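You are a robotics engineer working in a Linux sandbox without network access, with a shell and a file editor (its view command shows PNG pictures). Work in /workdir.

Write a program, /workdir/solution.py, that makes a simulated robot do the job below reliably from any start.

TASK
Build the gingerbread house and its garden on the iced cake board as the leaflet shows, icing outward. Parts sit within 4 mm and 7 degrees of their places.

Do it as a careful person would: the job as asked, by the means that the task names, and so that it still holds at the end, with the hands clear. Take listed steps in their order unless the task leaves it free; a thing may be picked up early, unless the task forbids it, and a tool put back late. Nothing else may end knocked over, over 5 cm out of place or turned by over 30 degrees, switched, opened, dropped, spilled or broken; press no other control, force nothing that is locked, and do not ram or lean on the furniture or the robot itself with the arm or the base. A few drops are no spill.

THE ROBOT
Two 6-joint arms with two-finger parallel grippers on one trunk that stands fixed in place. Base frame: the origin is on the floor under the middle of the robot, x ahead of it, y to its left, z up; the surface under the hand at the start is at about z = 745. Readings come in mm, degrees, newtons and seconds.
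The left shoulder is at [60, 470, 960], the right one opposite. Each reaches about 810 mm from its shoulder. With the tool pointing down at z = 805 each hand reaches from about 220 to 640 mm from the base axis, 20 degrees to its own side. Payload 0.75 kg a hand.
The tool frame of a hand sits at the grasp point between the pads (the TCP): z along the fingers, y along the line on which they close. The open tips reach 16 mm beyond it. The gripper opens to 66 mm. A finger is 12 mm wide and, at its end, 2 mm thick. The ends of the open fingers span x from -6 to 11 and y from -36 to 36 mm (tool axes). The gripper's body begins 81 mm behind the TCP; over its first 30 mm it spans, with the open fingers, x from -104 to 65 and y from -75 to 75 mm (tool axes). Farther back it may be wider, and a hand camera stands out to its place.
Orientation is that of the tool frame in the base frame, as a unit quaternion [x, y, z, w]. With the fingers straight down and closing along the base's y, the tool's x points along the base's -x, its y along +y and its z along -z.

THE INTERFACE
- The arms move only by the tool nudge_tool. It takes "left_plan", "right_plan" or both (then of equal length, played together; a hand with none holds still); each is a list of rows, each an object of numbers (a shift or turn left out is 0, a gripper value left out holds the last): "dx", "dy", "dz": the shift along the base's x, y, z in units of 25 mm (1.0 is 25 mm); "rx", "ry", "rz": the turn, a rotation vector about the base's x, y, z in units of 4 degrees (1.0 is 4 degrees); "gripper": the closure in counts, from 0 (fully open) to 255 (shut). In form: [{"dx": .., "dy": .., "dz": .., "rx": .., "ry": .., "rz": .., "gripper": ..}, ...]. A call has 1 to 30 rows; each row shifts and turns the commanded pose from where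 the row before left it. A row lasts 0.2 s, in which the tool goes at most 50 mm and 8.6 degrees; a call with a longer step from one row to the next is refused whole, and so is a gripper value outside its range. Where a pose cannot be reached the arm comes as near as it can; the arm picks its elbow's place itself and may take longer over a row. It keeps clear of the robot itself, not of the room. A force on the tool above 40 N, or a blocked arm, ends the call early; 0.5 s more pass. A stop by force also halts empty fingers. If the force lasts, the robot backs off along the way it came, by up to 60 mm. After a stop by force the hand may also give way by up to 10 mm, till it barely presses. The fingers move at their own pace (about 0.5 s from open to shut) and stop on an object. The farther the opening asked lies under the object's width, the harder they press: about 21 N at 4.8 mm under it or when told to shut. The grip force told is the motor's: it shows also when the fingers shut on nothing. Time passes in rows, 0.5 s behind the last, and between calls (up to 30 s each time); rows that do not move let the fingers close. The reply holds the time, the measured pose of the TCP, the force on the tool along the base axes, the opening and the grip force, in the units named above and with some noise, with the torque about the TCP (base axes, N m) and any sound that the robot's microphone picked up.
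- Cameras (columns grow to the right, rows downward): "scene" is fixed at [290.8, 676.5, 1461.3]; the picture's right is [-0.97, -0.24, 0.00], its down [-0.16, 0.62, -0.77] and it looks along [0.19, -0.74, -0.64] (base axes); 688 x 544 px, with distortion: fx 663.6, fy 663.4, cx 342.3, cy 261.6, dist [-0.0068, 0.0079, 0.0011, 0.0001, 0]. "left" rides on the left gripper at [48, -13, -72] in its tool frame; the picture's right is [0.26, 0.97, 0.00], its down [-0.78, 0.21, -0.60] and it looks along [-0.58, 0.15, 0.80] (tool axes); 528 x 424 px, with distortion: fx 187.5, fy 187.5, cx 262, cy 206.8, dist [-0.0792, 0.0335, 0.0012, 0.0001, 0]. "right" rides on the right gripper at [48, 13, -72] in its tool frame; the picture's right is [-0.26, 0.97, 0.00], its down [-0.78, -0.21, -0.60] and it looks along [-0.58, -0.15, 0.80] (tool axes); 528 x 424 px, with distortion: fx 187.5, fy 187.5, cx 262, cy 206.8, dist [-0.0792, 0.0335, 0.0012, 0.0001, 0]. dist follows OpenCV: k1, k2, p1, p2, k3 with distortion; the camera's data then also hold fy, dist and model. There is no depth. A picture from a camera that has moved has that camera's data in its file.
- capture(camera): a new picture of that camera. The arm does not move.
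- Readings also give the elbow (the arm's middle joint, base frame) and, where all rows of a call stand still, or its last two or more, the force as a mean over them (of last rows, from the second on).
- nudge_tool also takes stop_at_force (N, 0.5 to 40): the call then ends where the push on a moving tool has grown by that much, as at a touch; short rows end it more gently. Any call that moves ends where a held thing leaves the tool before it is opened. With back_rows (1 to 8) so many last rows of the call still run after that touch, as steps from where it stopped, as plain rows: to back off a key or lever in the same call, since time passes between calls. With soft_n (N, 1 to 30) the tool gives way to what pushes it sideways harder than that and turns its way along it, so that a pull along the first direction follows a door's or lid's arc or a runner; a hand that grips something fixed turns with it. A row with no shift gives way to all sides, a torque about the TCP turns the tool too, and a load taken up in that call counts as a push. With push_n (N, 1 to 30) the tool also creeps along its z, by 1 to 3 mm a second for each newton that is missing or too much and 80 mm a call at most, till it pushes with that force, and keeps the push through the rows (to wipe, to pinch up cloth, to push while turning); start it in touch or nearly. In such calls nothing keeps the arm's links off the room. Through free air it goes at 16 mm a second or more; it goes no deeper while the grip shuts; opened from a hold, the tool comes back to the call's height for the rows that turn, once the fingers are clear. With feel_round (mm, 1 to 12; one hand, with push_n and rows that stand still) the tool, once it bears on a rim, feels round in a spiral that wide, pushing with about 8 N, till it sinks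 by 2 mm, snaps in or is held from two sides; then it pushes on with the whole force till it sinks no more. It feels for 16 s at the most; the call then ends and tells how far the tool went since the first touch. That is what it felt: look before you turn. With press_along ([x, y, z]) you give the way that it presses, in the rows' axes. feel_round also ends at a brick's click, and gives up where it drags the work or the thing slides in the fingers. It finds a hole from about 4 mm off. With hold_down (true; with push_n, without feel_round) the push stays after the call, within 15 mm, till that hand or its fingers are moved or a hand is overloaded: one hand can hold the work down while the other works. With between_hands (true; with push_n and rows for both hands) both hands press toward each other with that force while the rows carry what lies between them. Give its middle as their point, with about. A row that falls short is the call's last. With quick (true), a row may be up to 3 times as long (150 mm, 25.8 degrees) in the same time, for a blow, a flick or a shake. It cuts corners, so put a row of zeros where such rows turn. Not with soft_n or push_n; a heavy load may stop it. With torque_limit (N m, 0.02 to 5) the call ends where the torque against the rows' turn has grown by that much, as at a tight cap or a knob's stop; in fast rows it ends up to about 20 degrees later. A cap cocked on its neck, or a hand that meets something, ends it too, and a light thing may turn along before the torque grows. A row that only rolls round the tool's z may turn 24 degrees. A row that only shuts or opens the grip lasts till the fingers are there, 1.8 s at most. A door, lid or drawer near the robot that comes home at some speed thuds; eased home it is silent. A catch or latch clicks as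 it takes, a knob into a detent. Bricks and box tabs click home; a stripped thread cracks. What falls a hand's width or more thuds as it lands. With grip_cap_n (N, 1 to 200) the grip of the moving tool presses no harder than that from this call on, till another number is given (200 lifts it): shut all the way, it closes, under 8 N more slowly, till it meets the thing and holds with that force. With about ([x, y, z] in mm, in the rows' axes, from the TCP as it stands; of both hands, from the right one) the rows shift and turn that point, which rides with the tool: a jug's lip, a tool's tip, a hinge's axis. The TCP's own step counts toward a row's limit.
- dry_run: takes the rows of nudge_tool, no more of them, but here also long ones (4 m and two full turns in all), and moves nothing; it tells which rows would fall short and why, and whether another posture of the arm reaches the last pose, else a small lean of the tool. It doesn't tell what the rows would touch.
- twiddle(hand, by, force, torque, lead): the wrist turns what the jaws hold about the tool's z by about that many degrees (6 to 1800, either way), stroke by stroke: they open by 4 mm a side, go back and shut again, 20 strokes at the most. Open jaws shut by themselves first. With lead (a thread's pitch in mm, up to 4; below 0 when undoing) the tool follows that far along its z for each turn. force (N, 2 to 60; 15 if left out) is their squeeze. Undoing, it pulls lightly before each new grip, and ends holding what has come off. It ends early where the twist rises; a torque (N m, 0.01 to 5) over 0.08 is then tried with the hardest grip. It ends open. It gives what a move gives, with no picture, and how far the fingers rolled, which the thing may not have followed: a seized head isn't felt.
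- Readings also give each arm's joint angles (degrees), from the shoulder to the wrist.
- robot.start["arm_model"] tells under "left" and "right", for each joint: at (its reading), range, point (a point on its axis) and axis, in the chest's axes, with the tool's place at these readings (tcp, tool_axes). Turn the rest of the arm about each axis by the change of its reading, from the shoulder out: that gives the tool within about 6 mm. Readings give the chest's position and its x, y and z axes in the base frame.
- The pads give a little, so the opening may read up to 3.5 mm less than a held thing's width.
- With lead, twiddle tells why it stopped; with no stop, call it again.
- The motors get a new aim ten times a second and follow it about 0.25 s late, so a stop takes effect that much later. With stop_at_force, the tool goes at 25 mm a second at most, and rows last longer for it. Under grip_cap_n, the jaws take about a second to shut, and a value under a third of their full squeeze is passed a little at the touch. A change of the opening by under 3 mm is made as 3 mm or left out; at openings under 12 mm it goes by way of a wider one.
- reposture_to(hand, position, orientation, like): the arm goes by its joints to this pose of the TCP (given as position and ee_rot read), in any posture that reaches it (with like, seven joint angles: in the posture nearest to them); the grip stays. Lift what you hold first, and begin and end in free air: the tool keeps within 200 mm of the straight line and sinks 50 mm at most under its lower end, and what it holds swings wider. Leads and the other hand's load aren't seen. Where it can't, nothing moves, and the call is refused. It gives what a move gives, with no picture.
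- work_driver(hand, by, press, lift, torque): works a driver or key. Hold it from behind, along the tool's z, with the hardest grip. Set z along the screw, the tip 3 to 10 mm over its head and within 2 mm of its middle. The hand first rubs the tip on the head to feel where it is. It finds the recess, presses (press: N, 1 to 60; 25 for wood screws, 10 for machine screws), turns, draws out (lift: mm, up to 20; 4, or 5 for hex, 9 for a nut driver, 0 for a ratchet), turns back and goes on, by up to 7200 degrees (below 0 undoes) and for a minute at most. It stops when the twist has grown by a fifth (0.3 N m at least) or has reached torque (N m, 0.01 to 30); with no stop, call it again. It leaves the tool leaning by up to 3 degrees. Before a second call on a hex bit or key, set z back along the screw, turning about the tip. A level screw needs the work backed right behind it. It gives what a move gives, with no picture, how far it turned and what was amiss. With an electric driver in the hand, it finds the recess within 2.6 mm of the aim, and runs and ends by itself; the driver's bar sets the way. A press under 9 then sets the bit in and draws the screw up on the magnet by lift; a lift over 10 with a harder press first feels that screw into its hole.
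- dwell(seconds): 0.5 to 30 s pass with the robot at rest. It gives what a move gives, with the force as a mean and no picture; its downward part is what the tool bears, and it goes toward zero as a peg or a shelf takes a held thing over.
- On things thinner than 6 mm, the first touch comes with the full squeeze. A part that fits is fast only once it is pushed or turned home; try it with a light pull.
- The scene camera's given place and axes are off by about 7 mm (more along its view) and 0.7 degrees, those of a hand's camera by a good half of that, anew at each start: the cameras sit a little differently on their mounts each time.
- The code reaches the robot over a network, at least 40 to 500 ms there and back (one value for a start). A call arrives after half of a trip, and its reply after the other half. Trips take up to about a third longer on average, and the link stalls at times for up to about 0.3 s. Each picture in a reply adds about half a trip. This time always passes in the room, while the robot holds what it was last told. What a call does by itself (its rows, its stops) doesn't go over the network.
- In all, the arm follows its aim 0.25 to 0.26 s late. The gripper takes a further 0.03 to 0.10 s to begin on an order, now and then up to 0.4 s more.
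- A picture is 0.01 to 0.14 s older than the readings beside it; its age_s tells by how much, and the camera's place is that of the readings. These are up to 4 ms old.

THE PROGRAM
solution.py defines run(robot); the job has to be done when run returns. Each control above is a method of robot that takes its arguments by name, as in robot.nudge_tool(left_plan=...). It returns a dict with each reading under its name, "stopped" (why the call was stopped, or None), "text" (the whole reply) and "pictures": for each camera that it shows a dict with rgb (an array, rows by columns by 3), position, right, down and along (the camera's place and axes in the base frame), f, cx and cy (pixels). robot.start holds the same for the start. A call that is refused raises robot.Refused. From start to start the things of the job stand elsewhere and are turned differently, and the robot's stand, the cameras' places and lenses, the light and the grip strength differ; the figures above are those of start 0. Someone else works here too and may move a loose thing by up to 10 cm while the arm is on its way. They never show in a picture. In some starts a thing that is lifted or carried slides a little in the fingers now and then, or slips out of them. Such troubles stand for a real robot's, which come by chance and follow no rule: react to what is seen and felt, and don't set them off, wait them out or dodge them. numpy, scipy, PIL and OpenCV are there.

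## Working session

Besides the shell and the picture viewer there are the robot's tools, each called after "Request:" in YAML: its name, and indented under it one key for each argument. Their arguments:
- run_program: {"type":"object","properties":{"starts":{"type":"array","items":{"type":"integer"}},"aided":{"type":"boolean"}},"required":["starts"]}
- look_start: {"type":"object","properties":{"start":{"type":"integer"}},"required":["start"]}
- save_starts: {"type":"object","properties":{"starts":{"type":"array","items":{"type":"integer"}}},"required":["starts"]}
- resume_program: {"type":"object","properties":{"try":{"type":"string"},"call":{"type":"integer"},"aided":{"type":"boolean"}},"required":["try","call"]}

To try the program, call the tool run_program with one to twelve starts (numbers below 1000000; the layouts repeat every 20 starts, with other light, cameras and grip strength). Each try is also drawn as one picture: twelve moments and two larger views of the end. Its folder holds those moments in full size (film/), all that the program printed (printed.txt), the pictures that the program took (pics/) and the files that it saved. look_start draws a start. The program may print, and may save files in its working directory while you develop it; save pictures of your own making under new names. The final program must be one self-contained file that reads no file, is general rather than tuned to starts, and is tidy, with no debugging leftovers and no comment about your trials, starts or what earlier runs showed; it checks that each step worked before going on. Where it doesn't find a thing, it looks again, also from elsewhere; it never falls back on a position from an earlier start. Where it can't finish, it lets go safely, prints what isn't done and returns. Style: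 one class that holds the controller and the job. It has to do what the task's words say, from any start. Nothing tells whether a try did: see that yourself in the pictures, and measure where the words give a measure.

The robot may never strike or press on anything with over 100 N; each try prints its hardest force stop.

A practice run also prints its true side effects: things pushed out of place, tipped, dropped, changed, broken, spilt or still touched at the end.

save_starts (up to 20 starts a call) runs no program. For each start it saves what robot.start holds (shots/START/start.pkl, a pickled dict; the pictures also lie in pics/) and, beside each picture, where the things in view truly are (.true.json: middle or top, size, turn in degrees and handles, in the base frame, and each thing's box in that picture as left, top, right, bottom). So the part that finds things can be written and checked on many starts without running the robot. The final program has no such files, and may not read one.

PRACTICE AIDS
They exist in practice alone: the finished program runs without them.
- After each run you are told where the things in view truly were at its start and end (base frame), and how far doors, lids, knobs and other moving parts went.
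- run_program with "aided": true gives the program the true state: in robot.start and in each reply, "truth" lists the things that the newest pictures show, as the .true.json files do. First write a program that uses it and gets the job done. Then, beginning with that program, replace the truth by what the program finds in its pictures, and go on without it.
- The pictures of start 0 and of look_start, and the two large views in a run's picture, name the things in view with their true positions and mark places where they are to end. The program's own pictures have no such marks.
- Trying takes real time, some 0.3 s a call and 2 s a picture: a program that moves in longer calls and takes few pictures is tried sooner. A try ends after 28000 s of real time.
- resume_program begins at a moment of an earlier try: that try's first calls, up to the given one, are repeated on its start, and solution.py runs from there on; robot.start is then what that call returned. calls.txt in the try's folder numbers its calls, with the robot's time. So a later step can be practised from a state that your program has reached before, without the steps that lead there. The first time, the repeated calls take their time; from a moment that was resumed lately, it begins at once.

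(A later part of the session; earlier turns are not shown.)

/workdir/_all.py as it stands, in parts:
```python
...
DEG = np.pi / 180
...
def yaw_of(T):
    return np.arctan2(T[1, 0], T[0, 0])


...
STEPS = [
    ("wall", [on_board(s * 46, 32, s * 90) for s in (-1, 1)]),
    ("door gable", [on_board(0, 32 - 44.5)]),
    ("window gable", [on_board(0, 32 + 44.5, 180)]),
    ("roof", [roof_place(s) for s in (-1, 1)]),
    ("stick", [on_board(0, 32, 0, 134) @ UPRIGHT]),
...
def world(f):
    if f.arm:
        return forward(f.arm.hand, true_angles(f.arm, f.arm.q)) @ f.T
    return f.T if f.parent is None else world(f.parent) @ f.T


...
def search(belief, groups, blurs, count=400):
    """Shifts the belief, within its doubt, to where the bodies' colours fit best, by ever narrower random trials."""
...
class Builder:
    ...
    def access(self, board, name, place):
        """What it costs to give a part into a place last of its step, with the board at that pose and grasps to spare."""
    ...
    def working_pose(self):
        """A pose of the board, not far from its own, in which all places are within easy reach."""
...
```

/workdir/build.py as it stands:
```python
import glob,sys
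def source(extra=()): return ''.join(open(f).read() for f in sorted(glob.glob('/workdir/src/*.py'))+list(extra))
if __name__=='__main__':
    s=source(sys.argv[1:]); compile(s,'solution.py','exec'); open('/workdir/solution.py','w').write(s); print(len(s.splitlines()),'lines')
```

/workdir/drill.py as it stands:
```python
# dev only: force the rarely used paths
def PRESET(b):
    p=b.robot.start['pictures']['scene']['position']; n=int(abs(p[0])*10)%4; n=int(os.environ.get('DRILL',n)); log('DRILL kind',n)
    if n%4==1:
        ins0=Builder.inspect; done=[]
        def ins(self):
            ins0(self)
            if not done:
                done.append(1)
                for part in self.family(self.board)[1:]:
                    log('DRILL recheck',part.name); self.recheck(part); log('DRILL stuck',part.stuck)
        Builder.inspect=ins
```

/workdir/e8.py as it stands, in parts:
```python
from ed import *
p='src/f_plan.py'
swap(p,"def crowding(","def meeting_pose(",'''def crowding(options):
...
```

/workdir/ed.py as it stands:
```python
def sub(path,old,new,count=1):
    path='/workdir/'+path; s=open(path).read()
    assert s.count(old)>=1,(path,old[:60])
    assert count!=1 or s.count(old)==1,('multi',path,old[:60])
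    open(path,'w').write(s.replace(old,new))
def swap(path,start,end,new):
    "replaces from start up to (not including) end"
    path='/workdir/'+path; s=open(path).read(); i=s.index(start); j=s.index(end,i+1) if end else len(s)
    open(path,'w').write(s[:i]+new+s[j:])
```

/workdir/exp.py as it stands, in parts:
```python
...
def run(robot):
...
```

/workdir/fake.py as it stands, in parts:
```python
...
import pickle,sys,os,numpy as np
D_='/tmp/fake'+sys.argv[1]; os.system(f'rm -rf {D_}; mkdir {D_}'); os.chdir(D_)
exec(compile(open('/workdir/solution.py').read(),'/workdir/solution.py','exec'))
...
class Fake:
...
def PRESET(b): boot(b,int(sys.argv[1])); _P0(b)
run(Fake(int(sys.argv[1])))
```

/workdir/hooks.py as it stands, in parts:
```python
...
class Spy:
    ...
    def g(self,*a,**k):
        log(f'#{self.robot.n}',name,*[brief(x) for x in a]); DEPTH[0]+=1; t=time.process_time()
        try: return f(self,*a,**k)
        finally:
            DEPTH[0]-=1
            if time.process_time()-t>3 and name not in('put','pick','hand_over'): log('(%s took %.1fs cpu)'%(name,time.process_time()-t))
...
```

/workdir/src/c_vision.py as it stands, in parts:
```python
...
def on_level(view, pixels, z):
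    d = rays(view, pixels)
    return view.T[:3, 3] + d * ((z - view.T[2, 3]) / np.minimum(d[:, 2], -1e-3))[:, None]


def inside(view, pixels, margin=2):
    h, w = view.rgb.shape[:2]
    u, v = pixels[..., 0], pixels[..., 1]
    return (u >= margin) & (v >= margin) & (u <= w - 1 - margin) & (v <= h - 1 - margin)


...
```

```bash
cd /workdir && python build.py hooks.py exp.py && python - <<'E'
s=open('/workdir/fake.py').read()
s=s.replace("run(Fake(int(sys.argv[1])))",'''
def wp(self):
    import time
    t=time.process_time(); s=world(self.board); g=self.working_pose(); t=time.process_time()-t
    tasks=[(name, place) for name, places in STEPS[4:] for place in places]
    np.set_printoptions(precision=1,suppress=True,linewidth=200)
    open('/tmp/wp.txt','a').write(' '.join(map(str,(sys.argv[1],'from',s[:2,3],round(yaw_of(s)/DEG),'to',g[:2,3],round(yaw_of(g)/DEG),'front',round(self.front),'t',round(t),np.array([self.access(g,*k) for k in tasks]))))+'\\n')
    os._exit(0)
Builder.prepare=wp
run(Fake(int(sys.argv[1])))''').replace("/tmp/fake","/tmp/wpf")
open('/workdir/fakewp.py','w').write(s)
E
rm -f /tmp/wp.txt; export OMP_NUM_THREADS=1; printf "%s\n" 8 4 12 14 15 19 0 1 2 3 5 6 7 9 10 11 13 16 17 18 | timeout 560 xargs -P2 -I{} python fakewp.py {} >/tmp/o1 2>&1; sort -n /tmp/wp.txt; tail -3 /tmp/o1
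```

```text
2836 lines
0 from [506. -51.] -4 to [ 415.8 -111. ] -4 front 288 t 13 [0.1 0.6 1.4 1.3 1.9 0.3 0.2 0.2 0.2 0.1]
1 from [452.  55.] 180 to [383.5  85. ] 180 front 272 t 20 [0.5 1.9 1.1 2.2 1.8 1.  1.  0.8 0.8 1. ]
2 from [513. -57.] -99 to [513. -57.] -99 front 301 t 3 [0.8 1.3 0.6 1.9 1.9 0.1 0.2 0.2 0.2 0.3]
3 from [ 488. -112.] -90 to [ 488. -112.] -90 front 278 t 3 [0.3 1.3 0.6 1.3 1.7 0.1 0.1 0.1 0.5 0.1]
4 from [448.  34.] 86 to [394.6  34. ] 86 front 263 t 22 [0.7 0.6 1.3 1.3 2.5 0.9 1.3 0.1 1.6 1. ]
5 from [452.  86.] -167 to [435.5 116. ] -167 front 277 t 12 [0.8 2.5 0.7 2.2 1.8 1.  1.1 1.  1.  0.8]
6 from [434. -19.] 8 to [ 387.5 -109. ] 8 front 265 t 16 [0.1 0.6 2.8 1.3 1.4 0.3 0.2 0.5 0.1 0.1]
7 from [502. -19.] -30 to [417. -49.] -30 front 293 t 12 [0.3 0.6 1.  1.2 1.5 0.2 0.2 0.1 0.2 0. ]
8 from [534.  25.] 91 to [381.2  25. ] 91 front 321 t 40 [0.3 0.6 1.3 1.3 2.1 0.8 1.3 0.5 1.4 0.8]
9 from [431.  -3.] 2 to [388.7 -93. ] 2 front 272 t 19 [0.1 0.6 1.5 1.3 1.4 0.2 0.6 0.  0.3 0.1]
10 from [482.  63.] -178 to [403.2 123. ] -178 front 284 t 18 [0.6 2.  1.3 2.2 2.1 1.3 1.1 0.9 1.4 0.9]
11 from [503.  12.] -87 to [503.  12.] -87 front 303 t 3 [0.9 1.3 0.6 1.9 1.9 0.3 0.4 0.1 0.2 0.2]
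12 from [444. -25.] 104 to [351.4 -55. ] 104 front 276 t 31 [0.1 0.6 1.3 1.7 1.8 0.4 0.7 0.2 0.6 0.7]
13 from [429. -84.] 169 to [ 396.8 -114. ] 169 front 256 t 19 [0.1 1.4 0.6 1.3 1.3 0.9 0.4 0.4 0.6 0.2]
14 from [582. -45.] 88 to [386.3  15. ] 88 front 326 t 49 [0.3 0.6 1.3 1.3 2.3 0.9 1.2 0.4 1.2 1. ]
15 from [531. -94.] 90 to [385.5 -94. ] 90 front 267 t 30 [0.1 0.6 1.3 1.3 1.8 0.2 0.9 0.2 0.1 0.9]
16 from [480.  22.] 164 to [378.2  82. ] 179 front 301 t 17 [0.2 1.4 1.  1.9 1.8 1.2 0.8 0.8 1.2 1.2]
17 from [484.  46.] -122 to [484.  46.] -122 front 288 t 5 [1.4 1.3 0.6 2.  1.9 0.8 0.4 1.  0.3 0.2]
18 from [ 510. -134.] -88 to [ 510. -134.] -88 front 288 t 3 [0.3 1.4 0.6 1.5 1.5 0.4 0.4 0.1 0.2 0.1]
19 from [447.  30.] 108 to [390.6  30. ] 108 front 288 t 19 [0.2 0.6 1.3 1.3 2.6 1.3 1.1 0.7 0.7 0.9]
```

```bash
cd /workdir && export OMP_NUM_THREADS=1; (timeout 560 python fake.py 8 >/tmp/o1 2>&1 & timeout 560 python fake.py 14 >/tmp/o2 2>&1; wait); tail -3 /tmp/o1 /tmp/o2; grep -E "PLAN|PRINT" /tmp/fake8/log.txt | cut -c1-150 | tail -22;  grep -c -E "stopover at" /tmp/fake14/log.txt
```

```text
 177.3  PLAN l@[ 0. -0.  0.] tilt 16 depth 16 l@[ 0. -0.  0.] tilt 16 depth 16 cost 2.6 stopover at [358.7 245.3 756. ]
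 226.8  PLAN r@[-0. -0. 12.] tilt 27 depth 16 r@[-0. -0. 12.] tilt 27 depth 16 cost 1.2 stopover at [353.   16.5 758.5]
 276.4  PLAN l@[-0. -0. 12.] tilt 0 depth 16 l@[-0. -0. 12.] tilt 1 depth 16 cost 1.0 stopover at [552.1 179.4 745. ]
 315.7 PLAN l@[-2.  0. 35.] tilt 2 depth 30 l@[-2.  0. 35.] tilt 2 depth 30 cost 0.8 
 361.7 PLAN l@[-11.   0.  43.] tilt 14 depth 23 l@[-11.   0.  43.] tilt 14 depth 23 cost 1.4 
 411.8 PLAN l@[ 5.  0. 60.] tilt 13 depth 55 l@[ 5.  0. 60.] tilt 13 depth 55 cost 1.4 
 474.4 PLAN l@[-1.  0. 65.] tilt 13 depth 55 l@[-1.  0. 65.] tilt 13 depth 55 cost 1.4 
 525.9 PLAN l@[-9.  0. 61.] tilt 0 depth 45 l@[-9.  0. 61.] tilt 45 depth 45 cost 1.9 
 604.8 PLAN l@[-2.  0. 79.] tilt 24 depth 33 r@[60.  0. 52.] tilt 53 depth 30 cost 5.9 
 677.9 PLAN r@[-0.  1.  2.] tilt 8 depth 14 r@[-0.  1.  2.] tilt 8 depth 14 cost 0.4 
 714.6 PLAN r@[10.  0. 32.] tilt 39 depth 25 l@[-7.  0. 17.] tilt 53 depth 26 cost 4.3 
 791.9 PLAN r@[-1.  0. 26.] tilt 0 depth 50 r@[-1.  0. 26.] tilt 0 depth 50 cost 1.1 
 836.7 PLAN r@[ 8.  0. 39.] tilt 66 depth 17 l@[-19.   0.  11.] tilt 20 depth 30 cost 4.6 
 918.6 PLAN r@[13.  0. 36.] tilt 23 depth 25 r@[13.  0. 36.] tilt 23 depth 25 cost 2.2 
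 981.0 PLAN r@[-0. -0. -0.] tilt 5 depth 16 r@[-0. -0. -0.] tilt 5 depth 16 cost 3.1 stopover at [ 465.8 -107.6  769.5]
1025.8 PLAN r@[-0. -0. -0.] tilt 40 depth 16 r@[-0. -0. -0.] tilt 42 depth 16 cost 2.1 
1071.3 PLAN l@[ 0. -0. -0.] tilt 10 depth 16 l@[ 0. -0. -0.] tilt 10 depth 16 cost 3.0 stopover at [355.2 229.3 756. ]
1109.7 PLAN l@[ 0. -0. -0.] tilt 20 depth 16 l@[ 0. -0. -0.] tilt 60 depth 16 cost 1.9 
1147.7 PLAN r@[ 0. -0. 12.] tilt 6 depth 16 r@[ 0. -0. 12.] tilt 6 depth 16 cost 0.1 
1184.9 PLAN r@[-0.  0. 12.] tilt 38 depth 16 r@[-0.  0. 12.] tilt 38 depth 16 cost 2.6 
1224.5 PLAN l@[-0. -0. 12.] tilt 0 depth 16 l@[-0. -0. 12.] tilt 0 depth 16 cost 0.0 
1333.4 PRINT The house and its garden are built.
5
tail: option used in invalid context -- 3
```

```bash
cd /workdir && cat build.py; python - <<'E'
import sys; sys.path.insert(0,'/workdir')
from build import source
s=source([])
open('/tmp/tidy.py','w').write(s)
import re
print(len(s.splitlines()),'lines; max len',max(map(len,s.splitlines())))
for i,l in enumerate(s.splitlines()):
    if re.search(r'^class |print\(|open\(|import |truth|pickle|start \d|layout|trial|run \d|TODO',l): print(i,l[:160])
E
python -m pyflakes /tmp/tidy.py 2>&1 | head; head -40 /tmp/tidy.py
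```

```text
import glob,sys
def source(extra=()): return ''.join(open(f).read() for f in sorted(glob.glob('/workdir/src/*.py'))+list(extra))
if __name__=='__main__':
    s=source(sys.argv[1:]); compile(s,'solution.py','exec'); open('/workdir/solution.py','w').write(s); print(len(s.splitlines()),'lines')
2665 lines; max len 156
1 import itertools
2 from types import SimpleNamespace as Record
4 import cv2
5 import numpy as np
6 from scipy.linalg import block_diag
7 from scipy.sparse.csgraph import dijkstra
8 from scipy.spatial import ConvexHull
9 from scipy.spatial.distance import cdist
10 from scipy.spatial.transform import Rotation
983     """For each trial nudge of a body: how well its outline then parts its colours from the rest, or its white from other white."""
998     """Shifts the belief, within its doubt, to where the bodies' colours fit best, by ever narrower random trials."""
1009         trials = np.r_[best, best[rng.integers(len(best), size=count)] + rng.standard_normal((count, n)) @ np.linalg.cholesky(spread).T]
1010         steps = np.split(trials @ (J @ modes).T, len(groups), 1)
1011         score = sum(agreement(edges.view, edges, step, blur) for edges, step in zip(groups, steps)) - 0.1 * np.sum(trials ** 2, 1)
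1012         best = trials[np.argsort(-score)[:12]]
1103         trials = places[best] + rng.normal(0, spread, (2400 // kept, len(best), 3)) * [1, 1, 1.3 / radius]
1104         places = np.r_[places[best], trials.reshape(-1, 3)]
1536 class Setback(Exception):
1613 class Builder:
1840         kept, arm, trials = snapshot(self.belief), self.holder(part), []
1843             if not trials or best.good < enough * best.cast or best.stem is False:
1849                 merit = (good + 6) / (cast + 20) - handicap + 0.1 * bool(stem and good > 0.68 * cast and trials and trials[0].stem is False)
1850                 trials.append(Record(merit=merit, good=good, cast=cast, stem=stem, belief=snapshot(self.belief)))
1851                 best = max(trials, key=lambda trial: trial.merit)
1992         trials, leads, best, most = body.haunts + [(None, T) for T in self.candidates(view, body, reach)], [], None, 0
1995         for parent, T in trials:
2651                 print(f"Setback: {setback}.")
2658                 print(f"Setback: {setback}.")
2660         print("Not in place: " + ", ".join(undone) + "." if undone else "The house and its garden are built.")
python3.13: No module named pyflakes
"""Builds the gingerbread house and its garden on the iced cake board."""
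import itertools
from types import SimpleNamespace as Record

import cv2
import numpy as np
from scipy.linalg import block_diag
from scipy.sparse.csgraph import dijkstra
from scipy.spatial import ConvexHull
from scipy.spatial.distance import cdist
from scipy.spatial.transform import Rotation

# Lengths are in mm and angles in radians. A pose is a 4 x 4 matrix.
DEG = np.pi / 180
X, Y, Z = np.eye(3)
TABLE = 745.0
HANDS = ("left", "right")


# ---------------------------------------------------------------- poses

def unit(v):
    return v / np.maximum(np.linalg.norm(v, axis=-1, keepdims=True), 1e-12)


def wrap(angle):
    return (angle + np.pi) % (2 * np.pi) - np.pi


def rot(vector):
    return cv2.Rodrigues(np.asarray(vector, float))[0]


def rotvec(R):
    return Rotation.from_matrix(R).as_rotvec()


def pose(p=(0, 0, 0), R=None):
    T = np.eye(4)
    T[:3, 3] = p
```

```bash
cd /workdir && grep PRINT /tmp/fake14/log.txt; python - <<'E'
import ast,builtins,re,collections,symtable
s=open('/tmp/tidy.py').read(); t=ast.parse(s)
words=collections.Counter(re.findall(r'[A-Za-z_]\w*',s))
defs=[n.name for n in ast.walk(t) if isinstance(n,(ast.FunctionDef,ast.ClassDef))]
tops=[x.id for n in t.body if isinstance(n,ast.Assign) for tg in n.targets for x in ast.walk(tg) if isinstance(x,ast.Name)]
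print('unused',[d for d in defs+tops if words[d]<2])
top=symtable.symtable(s,'s','exec'); G={x.get_name() for x in top.get_symbols() if x.is_assigned() or x.is_imported()}
def walk(tb):
    for x in tb.get_symbols():
        if x.is_global() and x.is_referenced() and x.get_name() not in G and not hasattr(builtins,x.get_name()): print('undefined',tb.get_name(),x.get_name())
    for c in tb.get_children(): walk(c)
walk(top)
print([d for d,c in collections.Counter(defs).items() if c>1])
print([(i+1,len(l)) for i,l in enumerate(s.splitlines()) if len(l)>150])
attrs=set(re.findall(r'\.(\w+)',s)); 
print('hooks-only attrs?', [a for a in ('goal','n') if a in attrs])
E
grep -n "^#\|  # " /tmp/tidy.py | cut -c1-170 | head -90; cat exp.py
```

```text
1255.4 PRINT The house and its garden are built.
unused ['on_level', '__init__']
['holder']
[(1179, 156)]
hooks-only attrs? []
13:# Lengths are in mm and angles in radians. A pose is a 4 x 4 matrix.
20:# ---------------------------------------------------------------- poses
95:# ---------------------------------------------------------------- arm kinematics
137:# ---------------------------------------------------------------- shapes
138:# A shape is made of slabs (extruded outlines), rods (capsules), hulls (convex solids) and lines (drawn edges).
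383:# ---------------------------------------------------------------- the kit
384:# A colour goes from shade to full light in rows of brightness, redness with its deviation and blueness with its deviation.
408:# The board's frame is the middle of its top, with the rings toward -y. A cookie stands on its origin with x along its
409:# foot and its icing toward -y. A sweet's axis is its z.
411:GRIP = 16  # newtons that a cookie bears well
506:# The leaflet's steps: the kind of part and its places on the board.
521:# What the holders bring: the kind of part and its pose on the holder.
531:# ---------------------------------------------------------------- the robot's own shapes
532:# A finger's frame is the tool's, shifted out along y to the finger's tip.
584:# ---------------------------------------------------------------- cameras
641:# ---------------------------------------------------------------- the belief
642:# All poses are frames in one Kalman filter. A frame hangs on a parent; a tool's frame hangs on its arm, whose joints
643:# truly stand off their readings by a fixed amount and by a sag that grows with gravity's lever.
778:# ---------------------------------------------------------------- fitting shapes to pictures
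779:# A body is a frame with a shape. The scene lists all that may hide it: records of a shape, its pose and its colour.
1019:# ---------------------------------------------------------------- finding things anywhere on the table
1020:# A probe holds, for each colour of a thing, points that have it and points beside them that do not.
1022:# Bounds of x, y and yaw for the parts, for the boards and racks, and for the leaflet, which faces the robot from behind them.
1121:# ---------------------------------------------------------------- planning
1122:# A grasp is the tool's pose in the part's frame. An option is a grasp by one hand at one pose of the part.
1124:PINCH = np.array([4.3, 0, 11.0])  # the middle of the finger tips' contact, in the tool's frame
1125:CAMERA = np.array([48, 0, -72.0])  # about where a hand's camera is; a lollipop's ball is not to hide its stem from there
1126:PLAY = 9.0  # how much wider than a part the fingers open
1128:# Balls that hold a hand with half of the room that two hands keep: x, y, z in the tool's frame, and radius.
1131:EASY = 2.5  # the cost of a grasp that is still at ease
1430:# ---------------------------------------------------------------- routes and viewpoints
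1432:# The robot's stand, and the end of the table that belongs to other work.
1535:# ---------------------------------------------------------------- the controller and the job
1553:PATIENCE = 14  # how many tries in a row may bring no part into its place
1554:SCATTER = np.mgrid[-6:6.1:0.6, -6:6.1:0.6].reshape(2, -1).T  # where a place may truly be, from where it is seen
1555:STEM_DRIFT = 0.9  # how far a lollipop's tip comes down ahead of where it is seen, in the way that the fingers point
1556:STIFFNESS = 1000.0 * np.array([43, 265, 227, 25, 37, 10])  # of the joints, in N mm per radian
1650:    # ---- moving
1766:    # ---- seeing
1938:    # ---- finding
2048:    # ---- handling
2340:    # ---- planning
2507:    # ---- the job
NUMBER={(290.8, 676.5): 0, (99.0, -826.3): 1, (105.4, -814.7): 2, (-313.9, 700.6): 3, (-216.3, -979.4): 4, (-200.3, -999.4): 5, (221.9, 630.9): 6, (-0.9, -1171.7): 7, (298.6, -934.0): 8, (7.2, -954.1): 9, (-119.5, -798.9): 10, (-5.6, 653.9): 11, (124.8, -803.5): 12, (140.4, -1230.8): 13, (137.9, -799.8): 14, (-500.3, -882.9): 15, (207.5, -767.3): 16, (-196.5, 832.2): 17, (-28.2, -1132.3): 18, (-402.4, -1046.8): 19}
GARDEN=()
def run(robot):
    pickle.dump(robot.start,open('start.pkl','wb'))
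    p=robot.start['pictures']['scene']['position']; n=NUMBER.get((round(float(p[0]),1),round(float(p[1]),1)))
    b=Builder(Spy(robot))
    import builtins
    said=[]
    globals()['print']=lambda *a,**k: builtins.print(*a,**k) if 'file' in k else (said.append(a[0]),log('PRINT',*a))
    if GARDEN:
        CAP[0]=850; skip=[s for s,_ in (STEPS[:5] if n in GARDEN else STEPS[5:])]; _fp=Builder.free_places
        Builder.free_places=lambda self,name: [] if name in skip else _fp(self,name)
    else: CAP[0]=2600
    try:
        if 'PRESET' in globals(): PRESET(b)
        b.build()
    except Enough: said.append('CAP')
    except Exception: log(traceback.format_exc()); said.append('CRASH')
    pickle.dump(AIMS,open('aims.pkl','wb'))
    builtins.print(said[-1][:30],'| placed',sum(x.place is not None for x in b.bodies),'setbacks',len(said)-1,'calls',b.robot.n,'cpu %.0f'%time.process_time())
```

```bash
cd /workdir && grep -n -A6 "def on_level" src/*.py; grep -n "def holder" src/*.py; sed -n 1179p /tmp/tidy.py; grep -n "on_level" *.py | grep -v "^_all\|^solution" | head -3
```

```text
src/c_vision.py:37:def on_level(view, pixels, z):
src/c_vision.py-38-    d = rays(view, pixels)
src/c_vision.py-39-    return view.T[:3, 3] + d * ((z - view.T[2, 3]) / np.minimum(d[:, 2], -1e-3))[:, None]
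src/c_vision.py-40-
src/c_vision.py-41-
src/c_vision.py-42-def inside(view, pixels, margin=2):
src/c_vision.py-43-    h, w = view.rgb.shape[:2]
src/bb_parts.py:62:def holder(width, length, height, slots):
src/h_job.py:4:    def holder(self, part):
    return [Record(hand=hand, G=G, width=width, depth=depth, cost=cost) for G, width, depth, cost in zip(grasps.G, grasps.width, grasps.depth, grasps.cost)]
t11.py:15:        p=on_level(v,uv,745); m=ok&(H[0][1]==len(sc))&(p[:,0]>290)&(p[:,0]<640)&(np.abs(p[:,1]+80)<430)&(d[:,2]<0); S.setdefault('table',[]).append(tn[m])
```

```bash
cd /workdir && python - <<'E'
from ed import *
swap('src/c_vision.py','def on_level(','def inside(','')
sub('src/f_plan.py','''    return [Record(hand=hand, G=G, width=width, depth=depth, cost=cost) for G, width, depth, cost in zip(grasps.G, grasps.width, grasps.depth, grasps.cost)]''','''    rows = zip(grasps.G, grasps.width, grasps.depth, grasps.cost)
    return [Record(hand=hand, G=G, width=width, depth=depth, cost=cost) for G, width, depth, cost in rows]''')
E
sed -n 30,42p src/c_vision.py; python build.py; cp -r src old/src_024; cp solution.py old/sol_024.py; tail -5 solution.py; df -h /workdir /tmp | cat
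```

```text
def rays(view, pixels):
    pixels = np.asarray(pixels, float).reshape(-1, 1, 2)
    n = cv2.undistortPointsIter(pixels, view.K, view.dist, None, None, (1, 12, 0)).reshape(-1, 2)
    return unit(np.c_[n, np.ones(len(n))]) @ view.T[:3, :3].T


def inside(view, pixels, margin=2):
    h, w = view.rgb.shape[:2]
    u, v = pixels[..., 0], pixels[..., 1]
    return (u >= margin) & (v >= margin) & (u <= w - 1 - margin) & (v <= h - 1 - margin)


2661 lines
        print("Not in place: " + ", ".join(undone) + "." if undone else "The house and its garden are built.")


def run(robot):
    Builder(robot).build()
Filesystem      Size  Used Avail Use% Mounted on
/dev/vda        252G   31G   52G  38% /
/dev/vda        252G   31G   52G  38% /
```

Request:
run_program:
  starts: [1000,1004,1008,1013]

```text
start 1000: the program ran to its end; ended at 1634 s after 1098 calls; force stops 0; side effects: none; picture: runs/024_start1000/film.png
truly, at the start (base frame, mm): iced cake board middle [506.0, -51.0, 756.0], turned -4.0 degrees; gingerbread wall middle [429.0, 231.0, 782.0], turned -78.0 degrees; door gable middle [531.0, 252.0, 817.0], turned -78.0 degrees; gingerbread roof panel middle [632.0, 274.0, 803.0], turned -78.0 degrees; gingerbread wall middle [480.0, 242.0, 782.0], turned -78.0 degrees; window gable middle [582.0, 263.0, 817.0], turned -78.0 degrees; gingerbread roof panel middle [683.0, 285.0, 803.0], turned -78.0 degrees; green tree cookie middle [485.0, -318.0, 788.0], turned -80.0 degrees; white tree cookie middle [584.0, -300.0, 796.0], turned -80.0 degrees; green tree cookie middle [534.0, -309.0, 788.0], turned -80.0 degrees; white tree cookie middle [633.0, -292.0, 796.0], turned -80.0 degrees; peppermint stick middle [564.0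, -395.0, 768.0], turned -90.0 degrees; lollipop middle [364.0, -512.0, 753.0], turned -170.0 degrees; lollipop middle [420.0, -574.0, 753.0], turned 172.0 degrees; red gumdrop middle [350.0, -268.0, 756.0], turned 36.0 degrees; yellow gumdrop middle [314.0, -418.0, 756.0], turned 123.0 degrees
truly, at the end (base frame, mm): iced cake board middle [404.0, -111.0, 756.0], turned -4.0 degrees; gingerbread wall middle [452.0, -83.0, 788.0], turned 85.0 degrees; door gable middle [402.0, -123.0, 823.0], turned -5.0 degrees; gingerbread roof panel middle [367.0, -75.0, 853.0], turned -95.0 degrees; gingerbread wall middle [360.0, -75.0, 788.0], turned -95.0 degrees; window gable middle [409.0, -36.0, 823.0], turned 175.0 degrees; gingerbread roof panel middle [444.0, -81.0, 853.0], turned 85.0 degrees; green tree cookie middle [518.0, -139.0, 794.0], turned 176.0 degrees; white tree cookie middle [518.0, -139.0, 802.0], turned 86.0 degrees; green tree cookie middle [288.0, -123.0, 794.0], turned -4.0 degrees; white tree cookie middle [287.0, -123.0, 802.0], turned 86.0 degrees; peppermint stick middle [406.0, -78.0, 893.0], turned -5.0 degrees; lollipop middle [440.0, -162.0, 780.0], turned -173.0 degrees; lollipop middle [360.0, -156.0, 780.0], turned 157.0 degrees; red gumdrop middle [328.0, -190.0, 770.0], turned 155.0 degrees; yellow gumdrop middle [398.0, -195.0, 770.0], turned -44.0 degrees
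The house and its garden are built.

start 1004: the program ran to its end; ended at 1971 s after 1046 calls; force stops 0; side effects: none; picture: runs/024_start1004/film.png
truly, at the start (base frame, mm): iced cake board middle [448.0, 34.0, 756.0], turned 86.0 degrees; gingerbread wall middle [317.0, 299.0, 782.0], turned -94.0 degrees; door gable middle [420.0, 292.0, 817.0], turned -94.0 degrees; gingerbread roof panel middle [524.0, 285.0, 803.0], turned -94.0 degrees; gingerbread wall middle [368.0, 296.0, 782.0], turned -94.0 degrees; window gable middle [472.0, 289.0, 817.0], turned -94.0 degrees; gingerbread roof panel middle [576.0, 282.0, 803.0], turned -94.0 degrees; green tree cookie middle [455.0, -252.0, 788.0], turned -84.0 degrees; white tree cookie middle [554.0, -242.0, 796.0], turned -84.0 degrees; green tree cookie middle [504.0, -247.0, 788.0], turned -84.0 degrees; white tree cookie middle [604.0, -237.0, 796.0], turned -84.0 degrees; peppermint stick middle [612.0, -370.0, 768.0], turned -105.0 degrees; lollipop middle [317.0, -506.0, 753.0], turned -118.0 degrees; lollipop middle [338.0, -298.0, 753.0], turned 114.0 degrees; red gumdrop middle [275.0, -362.0, 756.0], turned 147.0 degrees; yellow gumdrop middle [448.0, -167.0, 756.0], turned -85.0 degrees
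truly, at the end (base frame, mm): iced cake board middle [472.0, 41.0, 756.0], turned 85.0 degrees; gingerbread wall middle [444.0, 89.0, 788.0], turned 175.0 degrees; door gable middle [484.0, 39.0, 823.0], turned 85.0 degrees; gingerbread roof panel middle [438.0, 4.0, 853.0], turned -5.0 degrees; gingerbread wall middle [437.0, -3.0, 788.0], turned -5.0 degrees; gingerbread roof panel middle [444.0, 82.0, 853.0], turned 175.0 degrees; green tree cookie middle [483.0, -75.0, 794.0], turned 85.0 degrees; white tree cookie middle [483.0, -75.0, 802.0], turned 176.0 degrees; peppermint stick middle [441.0, 43.0, 893.0], turned -95.0 degrees; lollipop middle [359.0, -399.0, 753.0], turned 87.0 degrees; lollipop middle [312.0, 95.0, 753.0], turned 151.0 degrees; red gumdrop middle [275.0, -362.0, 756.0], turned 147.0 degrees; yellow gumdrop middle [448.0, -167.0, 756.0], turned -85.0 degrees; card divider middle [304.0, -670.0, 767.0], turned -90.0 degrees; card divider middle [344.0, -670.0, 767.0], turned -90.0 degrees; card divider middle [384.0, -670.0, 767.0], turned -90.0 degrees
Setback: the board is not where it was.
Setback: no grasp brings the lollipop to its place.
Setback: no grasp brings the lollipop to its place.
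Setback: no grasp brings the lollipop to its place.
Setback: that was not the lollipop.
Setback: no grasp brings the lollipop to its place.
Setback: no grasp brings the lollipop to its place.
Setback: no grasp brings the lollipop to its place.
Setback: that was not the lollipop.
Setback: no grasp brings the lollipop to its place.
Setback: no grasp brings the lollipop to its place.
Setback: no grasp brings the lollipop to its place.
Setback: that was not the lollipop.
Setback: no grasp brings the lollipop to its place.
Setback: no grasp brings the lollipop to its place.
Not in place: lollipop, lollipop, red gumdrop, yellow gumdrop, green gumdrop.

start 1008: the program ran to its end; ended at 2555 s after 1574 calls; force stops 0; side effects: none; picture: runs/024_start1008/film.png
truly, at the start (base frame, mm): iced cake board middle [534.0, 25.0, 756.0], turned 91.0 degrees; gingerbread wall middle [403.0, 325.0, 782.0], turned -96.0 degrees; door gable middle [507.0, 314.0, 817.0], turned -96.0 degrees; gingerbread roof panel middle [610.0, 303.0, 803.0], turned -96.0 degrees; gingerbread wall middle [455.0, 319.0, 782.0], turned -96.0 degrees; window gable middle [558.0, 309.0, 817.0], turned -96.0 degrees; gingerbread roof panel middle [662.0, 298.0, 803.0], turned -96.0 degrees; green tree cookie middle [433.0, -200.0, 788.0], turned -93.0 degrees; white tree cookie middle [533.0, -205.0, 796.0], turned -93.0 degrees; green tree cookie middle [483.0, -202.0, 788.0], turned -93.0 degrees; white tree cookie middle [583.0, -207.0, 796.0], turned -93.0 degrees; peppermint stick middle [498.0, -297.0, 768.0], turned -89.0 degrees; lollipop middle [374.0, 0.0, 753.0], turned -37.0 degrees; lollipop middle [656.0, -179.0, 753.0], turned 5.0 degrees; red gumdrop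 middle [431.0, -431.0, 756.0], turned -17.0 degrees; yellow gumdrop middle [532.0, -428.0, 756.0], turned 125.0 degrees
truly, at the end (base frame, mm): iced cake board middle [383.0, 56.0, 756.0], turned 92.0 degrees; gingerbread wall middle [349.0, 100.0, 788.0], turned -177.0 degrees; door gable middle [395.0, 56.0, 823.0], turned 92.0 degrees; gingerbread roof panel middle [352.0, 15.0, 853.0], turned 3.0 degrees; gingerbread wall middle [353.0, 8.0, 788.0], turned 3.0 degrees; window gable middle [307.0, 52.0, 823.0], turned -88.0 degrees; gingerbread roof panel middle [348.0, 92.0, 853.0], turned -177.0 degrees; green tree cookie middle [399.0, 171.0, 794.0], turned -88.0 degrees; white tree cookie middle [400.0, 170.0, 802.0], turned -178.0 degrees; green tree cookie middle [407.0, -58.0, 794.0], turned -88.0 degrees; white tree cookie middle [408.0, -58.0, 802.0], turned -178.0 degrees; peppermint stick middle [351.0, 54.0, 893.0], turned 93.0 degrees; lollipop middle [429.0, 96.0, 780.0], turned -33.0 degrees; lollipop middle [432.0, 17.0, 780.0], turned 35.0 degrees; red gumdrop middle [470.0, -12.0, 770.0], turned -132.0 degrees; yellow gumdrop middle [467.0, 59.0, 770.0], turned 41.0 degrees
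The house and its garden are built.

start 1013: the program ran to its end; ended at 1670 s after 1242 calls; force stops 0; side effects: none; picture: runs/024_start1013/film.png
truly, at the start (base frame, mm): iced cake board middle [429.0, -84.0, 756.0], turned 169.0 degrees; gingerbread wall middle [337.0, 194.0, 782.0], turned -83.0 degrees; door gable middle [440.0, 207.0, 817.0], turned -83.0 degrees; gingerbread roof panel middle [543.0, 220.0, 803.0], turned -83.0 degrees; gingerbread wall middle [389.0, 201.0, 782.0], turned -83.0 degrees; window gable middle [492.0, 213.0, 817.0], turned -83.0 degrees; gingerbread roof panel middle [595.0, 226.0, 803.0], turned -83.0 degrees; green tree cookie middle [450.0, -333.0, 788.0], turned -70.0 degrees; white tree cookie middle [544.0, -300.0, 796.0], turned -70.0 degrees; green tree cookie middle [497.0, -317.0, 788.0], turned -70.0 degrees; white tree cookie middle [591.0, -283.0, 796.0], turned -70.0 degrees; peppermint stick middle [508.0, -430.0, 768.0], turned -83.0 degrees; lollipop middle [361.0, -255.0, 753.0], turned 94.0 degrees; lollipop middle [610.0, -567.0, 753.0], turned 12.0 degrees; red gumdrop middle [620.0, -463.0, 756.0], turned 152.0 degrees; yellow gumdrop middle [289.0, -515.0, 756.0], turned -127.0 degrees
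truly, at the end (base frame, mm): iced cake board middle [379.0, -113.0, 756.0], turned 168.0 degrees; gingerbread wall middle [417.0, -154.0, 788.0], turned 78.0 degrees; door gable middle [382.0, -102.0, 823.0], turned 167.0 degrees; gingerbread roof panel middle [411.0, -154.0, 853.0], turned 78.0 degrees; gingerbread wall middle [328.0, -134.0, 788.0], turned -102.0 degrees; window gable middle [363.0, -188.0, 823.0], turned -12.0 degrees; gingerbread roof panel middle [335.0, -137.0, 853.0], turned -102.0 degrees; green tree cookie middle [496.0, -117.0, 794.0], turned 168.0 degrees; white tree cookie middle [496.0, -117.0, 802.0], turned 78.0 degrees; green tree cookie middle [271.0, -68.0, 794.0], turned 168.0 degrees; white tree cookie middle [272.0, -68.0, 802.0], turned -102.0 degrees; peppermint stick middle [373.0, -143.0, 893.0], turned -12.0 degrees; lollipop middle [350.0, -58.0, 780.0], turned -114.0 degrees; lollipop middle [428.0, -74.0, 780.0], turned -3.0 degrees; red gumdrop middle [464.0, -46.0, 770.0], turned -159.0 degrees; yellow gumdrop middle [397.0, -31.0, 770.0], turned 68.0 degrees
Setback: the lollipop is not where it was.
Setback: something is in the way of the left hand.
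Setback: the white tree is not where it was.
Setback: no free way for the left arm.
The house and its garden are built.
```

```bash
cd /workdir; for s in 1000 1004 1008 1013; do d=runs/024_start$s; echo $s $(ls $d/pics | wc -l) $(stat -c '%y' $d/calls.txt | cut -c12-19) first $(ls -tr $d/pics | head -1) $(stat -c '%y' $d/pics/$(ls -tr $d/pics | head -1) | cut -c12-19) last $(stat -c '%y' $d/pics/$(ls -t $d/pics | head -1)| cut -c12-19); done; ls runs/024_start1004; sed -n 1,140p runs/024_start1004/calls.txt | cut -c1-110 | awk 'NR%3==1' | head -50; uptime; ps aux --sort=-%cpu | head -5 | cut -c1-150
```

```text
1000 574 00:00:00 first 998_scene.png 00:00:00 last 00:00:00
1004 554 00:00:00 first 998_scene.png 00:00:00 last 00:00:00
1008 706 00:00:00 first 994_scene.png 00:00:00 last 00:00:00
1013 642 00:00:00 first 997_scene.png 00:00:00 last 00:00:00
calls.txt
film
film.png
pics
printed.txt
solution.py
1 0.5 s capture
4 15.8 s reposture_to
7 25.9 s reposture_to
10 34.4 s capture
13 49.6 s nudge_tool
16 60.5 s nudge_tool
19 71.1 s nudge_tool
22 76.1 s capture
25 125.1 s nudge_tool
28 127.9 s reposture_to
31 131.2 s reposture_to
34 134.3 s reposture_to
37 138.8 s reposture_to
40 142.2 s reposture_to
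43 145.4 s reposture_to
46 148.6 s reposture_to
49 152.4 s reposture_to
52 155.6 s reposture_to
55 158.8 s reposture_to
58 174.7 s capture
61 182.2 s reposture_to
64 185.3 s reposture_to
67 188.6 s reposture_to
70 193.4 s reposture_to
73 196.6 s reposture_to
76 205.0 s nudge_tool
79 209.6 s capture
82 213.3 s reposture_to
85 216.6 s reposture_to
88 220.2 s reposture_to
91 223.4 s reposture_to
94 239.4 s capture
97 242.9 s reposture_to
100 246.1 s reposture_to
103 251.0 s reposture_to
106 254.3 s reposture_to
109 256.2 s capture
112 272.7 s nudge_tool
115 275.5 s reposture_to
118 278.8 s reposture_to
121 282.7 s nudge_tool
124 285.9 s reposture_to
127 300.6 s nudge_tool
130 309.1 s nudge_tool
133 317.9 s capture
136 321.4 s reposture_to
139 324.5 s reposture_to
 17:04:18 up 21:17,  0 users,  load average: 0.09, 0.09, 0.20
USER       PID %CPU %MEM    VSZ   RSS TTY      STAT START   TIME COMMAND
agent    16023  3.8  0.0   5848  3048 ?        S    17:04   0:00 bash /dev/fd/3
root      5407  0.9  0.0      0     0 ?        I    00:11   9:31 [kdamond.0]
root         1  0.8  0.3  69360 15392 ?        S<Ll Dec25  10:27 /process_api --firecracker-init --addr 0.0.0.0:2024 --max-ws-buffer-size 32768 --bloc
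```

View /workdir/runs/024_start1004/film.png

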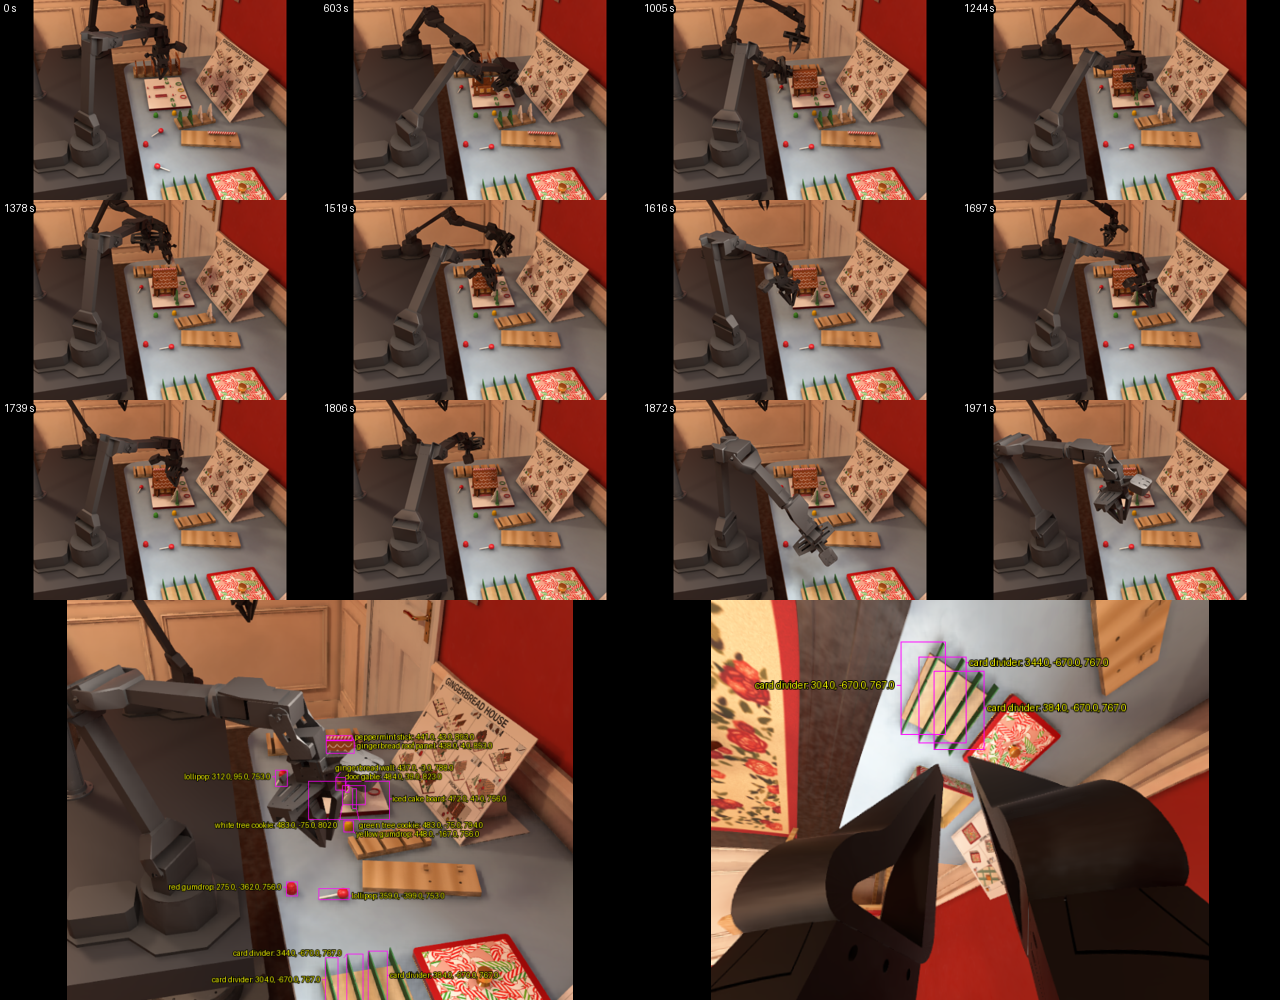

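```bash
cd /workdir && grep -n -i "thread" hooks.py exp.py drill.py solution.py; for d in runs/023_start* runs/024_start*; do echo $d $(tail -1 $d/calls.txt) $(ls $d/pics | wc -l) $(tail -1 $d/printed.txt | cut -c1-90); done; grep -n "board_moves\|board_goal\|prepared" src/*.py
```

```text
runs/023_start100 1270 1768.1 s nudge_tool 686 The house and its garden are b | placed 16 setbacks 4 calls 1270 cpu 339
runs/023_start103 1118 1696.1 s nudge_tool 610 The house and its garden are b | placed 16 setbacks 0 calls 1118 cpu 303
runs/023_start104 1293 2200.1 s nudge_tool 784 The house and its garden are b | placed 16 setbacks 1 calls 1293 cpu 422
runs/023_start106 1171 1910.0 s nudge_tool 624 The house and its garden are b | placed 16 setbacks 1 calls 1171 cpu 353
runs/023_start107 1078 1777.0 s nudge_tool 560 The house and its garden are b | placed 16 setbacks 0 calls 1078 cpu 290
runs/023_start108 1608 3252.3 s nudge_tool 980 Not in place: lollipop, lollip | placed 11 setbacks 15 calls 1608 cpu 1047
runs/023_start109 1267 1989.0 s nudge_tool 794 The house and its garden are b | placed 16 setbacks 0 calls 1267 cpu 420
runs/023_start110 1372 2306.3 s nudge_tool 674 The house and its garden are b | placed 16 setbacks 0 calls 1372 cpu 410
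runs/023_start111 1189 1764.3 s nudge_tool 632 The house and its garden are b | placed 16 setbacks 0 calls 1189 cpu 356
runs/023_start112 1123 1747.7 s nudge_tool 582 The house and its garden are b | placed 16 setbacks 2 calls 1123 cpu 328
runs/023_start113 1222 2058.2 s nudge_tool 628 The house and its garden are b | placed 16 setbacks 1 calls 1222 cpu 311
runs/023_start93 1791 2586.8 s nudge_tool 916 Not in place: green tree. | placed 16 setbacks 9 calls 1791 cpu 505
runs/024_start1000 1098 1634.2 s nudge_tool 574 The house and its garden are built.
runs/024_start1004 1045 1970.9 s nudge_tool 554 Not in place: lollipop, lollipop, red gumdrop, yellow gumdrop, green gumdrop.
runs/024_start1008 1574 2554.8 s nudge_tool 706 The house and its garden are built.
runs/024_start1013 1242 1669.6 s nudge_tool 642 The house and its garden are built.
src/g_robot.py:84:        self.front, self.homes, self.board_goal, self.board_moves, self.prepared, self.inspected = 300, [], None, 3, False, False
src/h_job.py:323:        spots, near = [], world(part)[:2, 3] if keep_off and self.prepared else (380, -260)
src/h_job.py:486:        while self.board_moves:
src/h_job.py:487:            self.board_goal = self.working_pose() if self.board_goal is None else self.board_goal
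src/h_job.py:488:            moved = self.fetch(self.board, self.board_goal)
src/h_job.py:489:            self.board_goal, self.board_moves = None, (self.board_moves - 1) * moved
src/h_job.py:497:        self.prepared = True
src/h_job.py:571:        if not self.prepared:
```

```bash
cd /workdir && ls runs/024_start1004/pics | grep scene | sed 's/_.*//' | sort -n -u | head -30 | tr '\n' ' '; python - <<'E'
import glob,cv2,numpy as np
fs=sorted(glob.glob('/workdir/runs/024_start1004/pics/*_scene.png'),key=lambda f:int(f.split('/')[-1].split('_')[0]))
fs=[f for f in fs if int(f.split('/')[-1].split('_')[0])<330][::2][:20]
ims=[]
for f in fs:
    im=cv2.imread(f)[130:420,200:560].copy(); cv2.putText(im,f.split('/')[-1][:4],(5,20),0,.7,(255,255,255),2); ims.append(cv2.resize(im,(288,232)))
while len(ims)%5: ims.append(ims[0]*0)
cv2.imwrite('/tmp/m.png',np.vstack([np.hstack(ims[i:i+5]) for i in range(0,len(ims),5)]))
E
```

```text
000 001 009 014 021 029 030 093 098 131 137 174 178 215 218 224 227 230 235 247 257 275 281 313 318 324 335 346 368 374 
```

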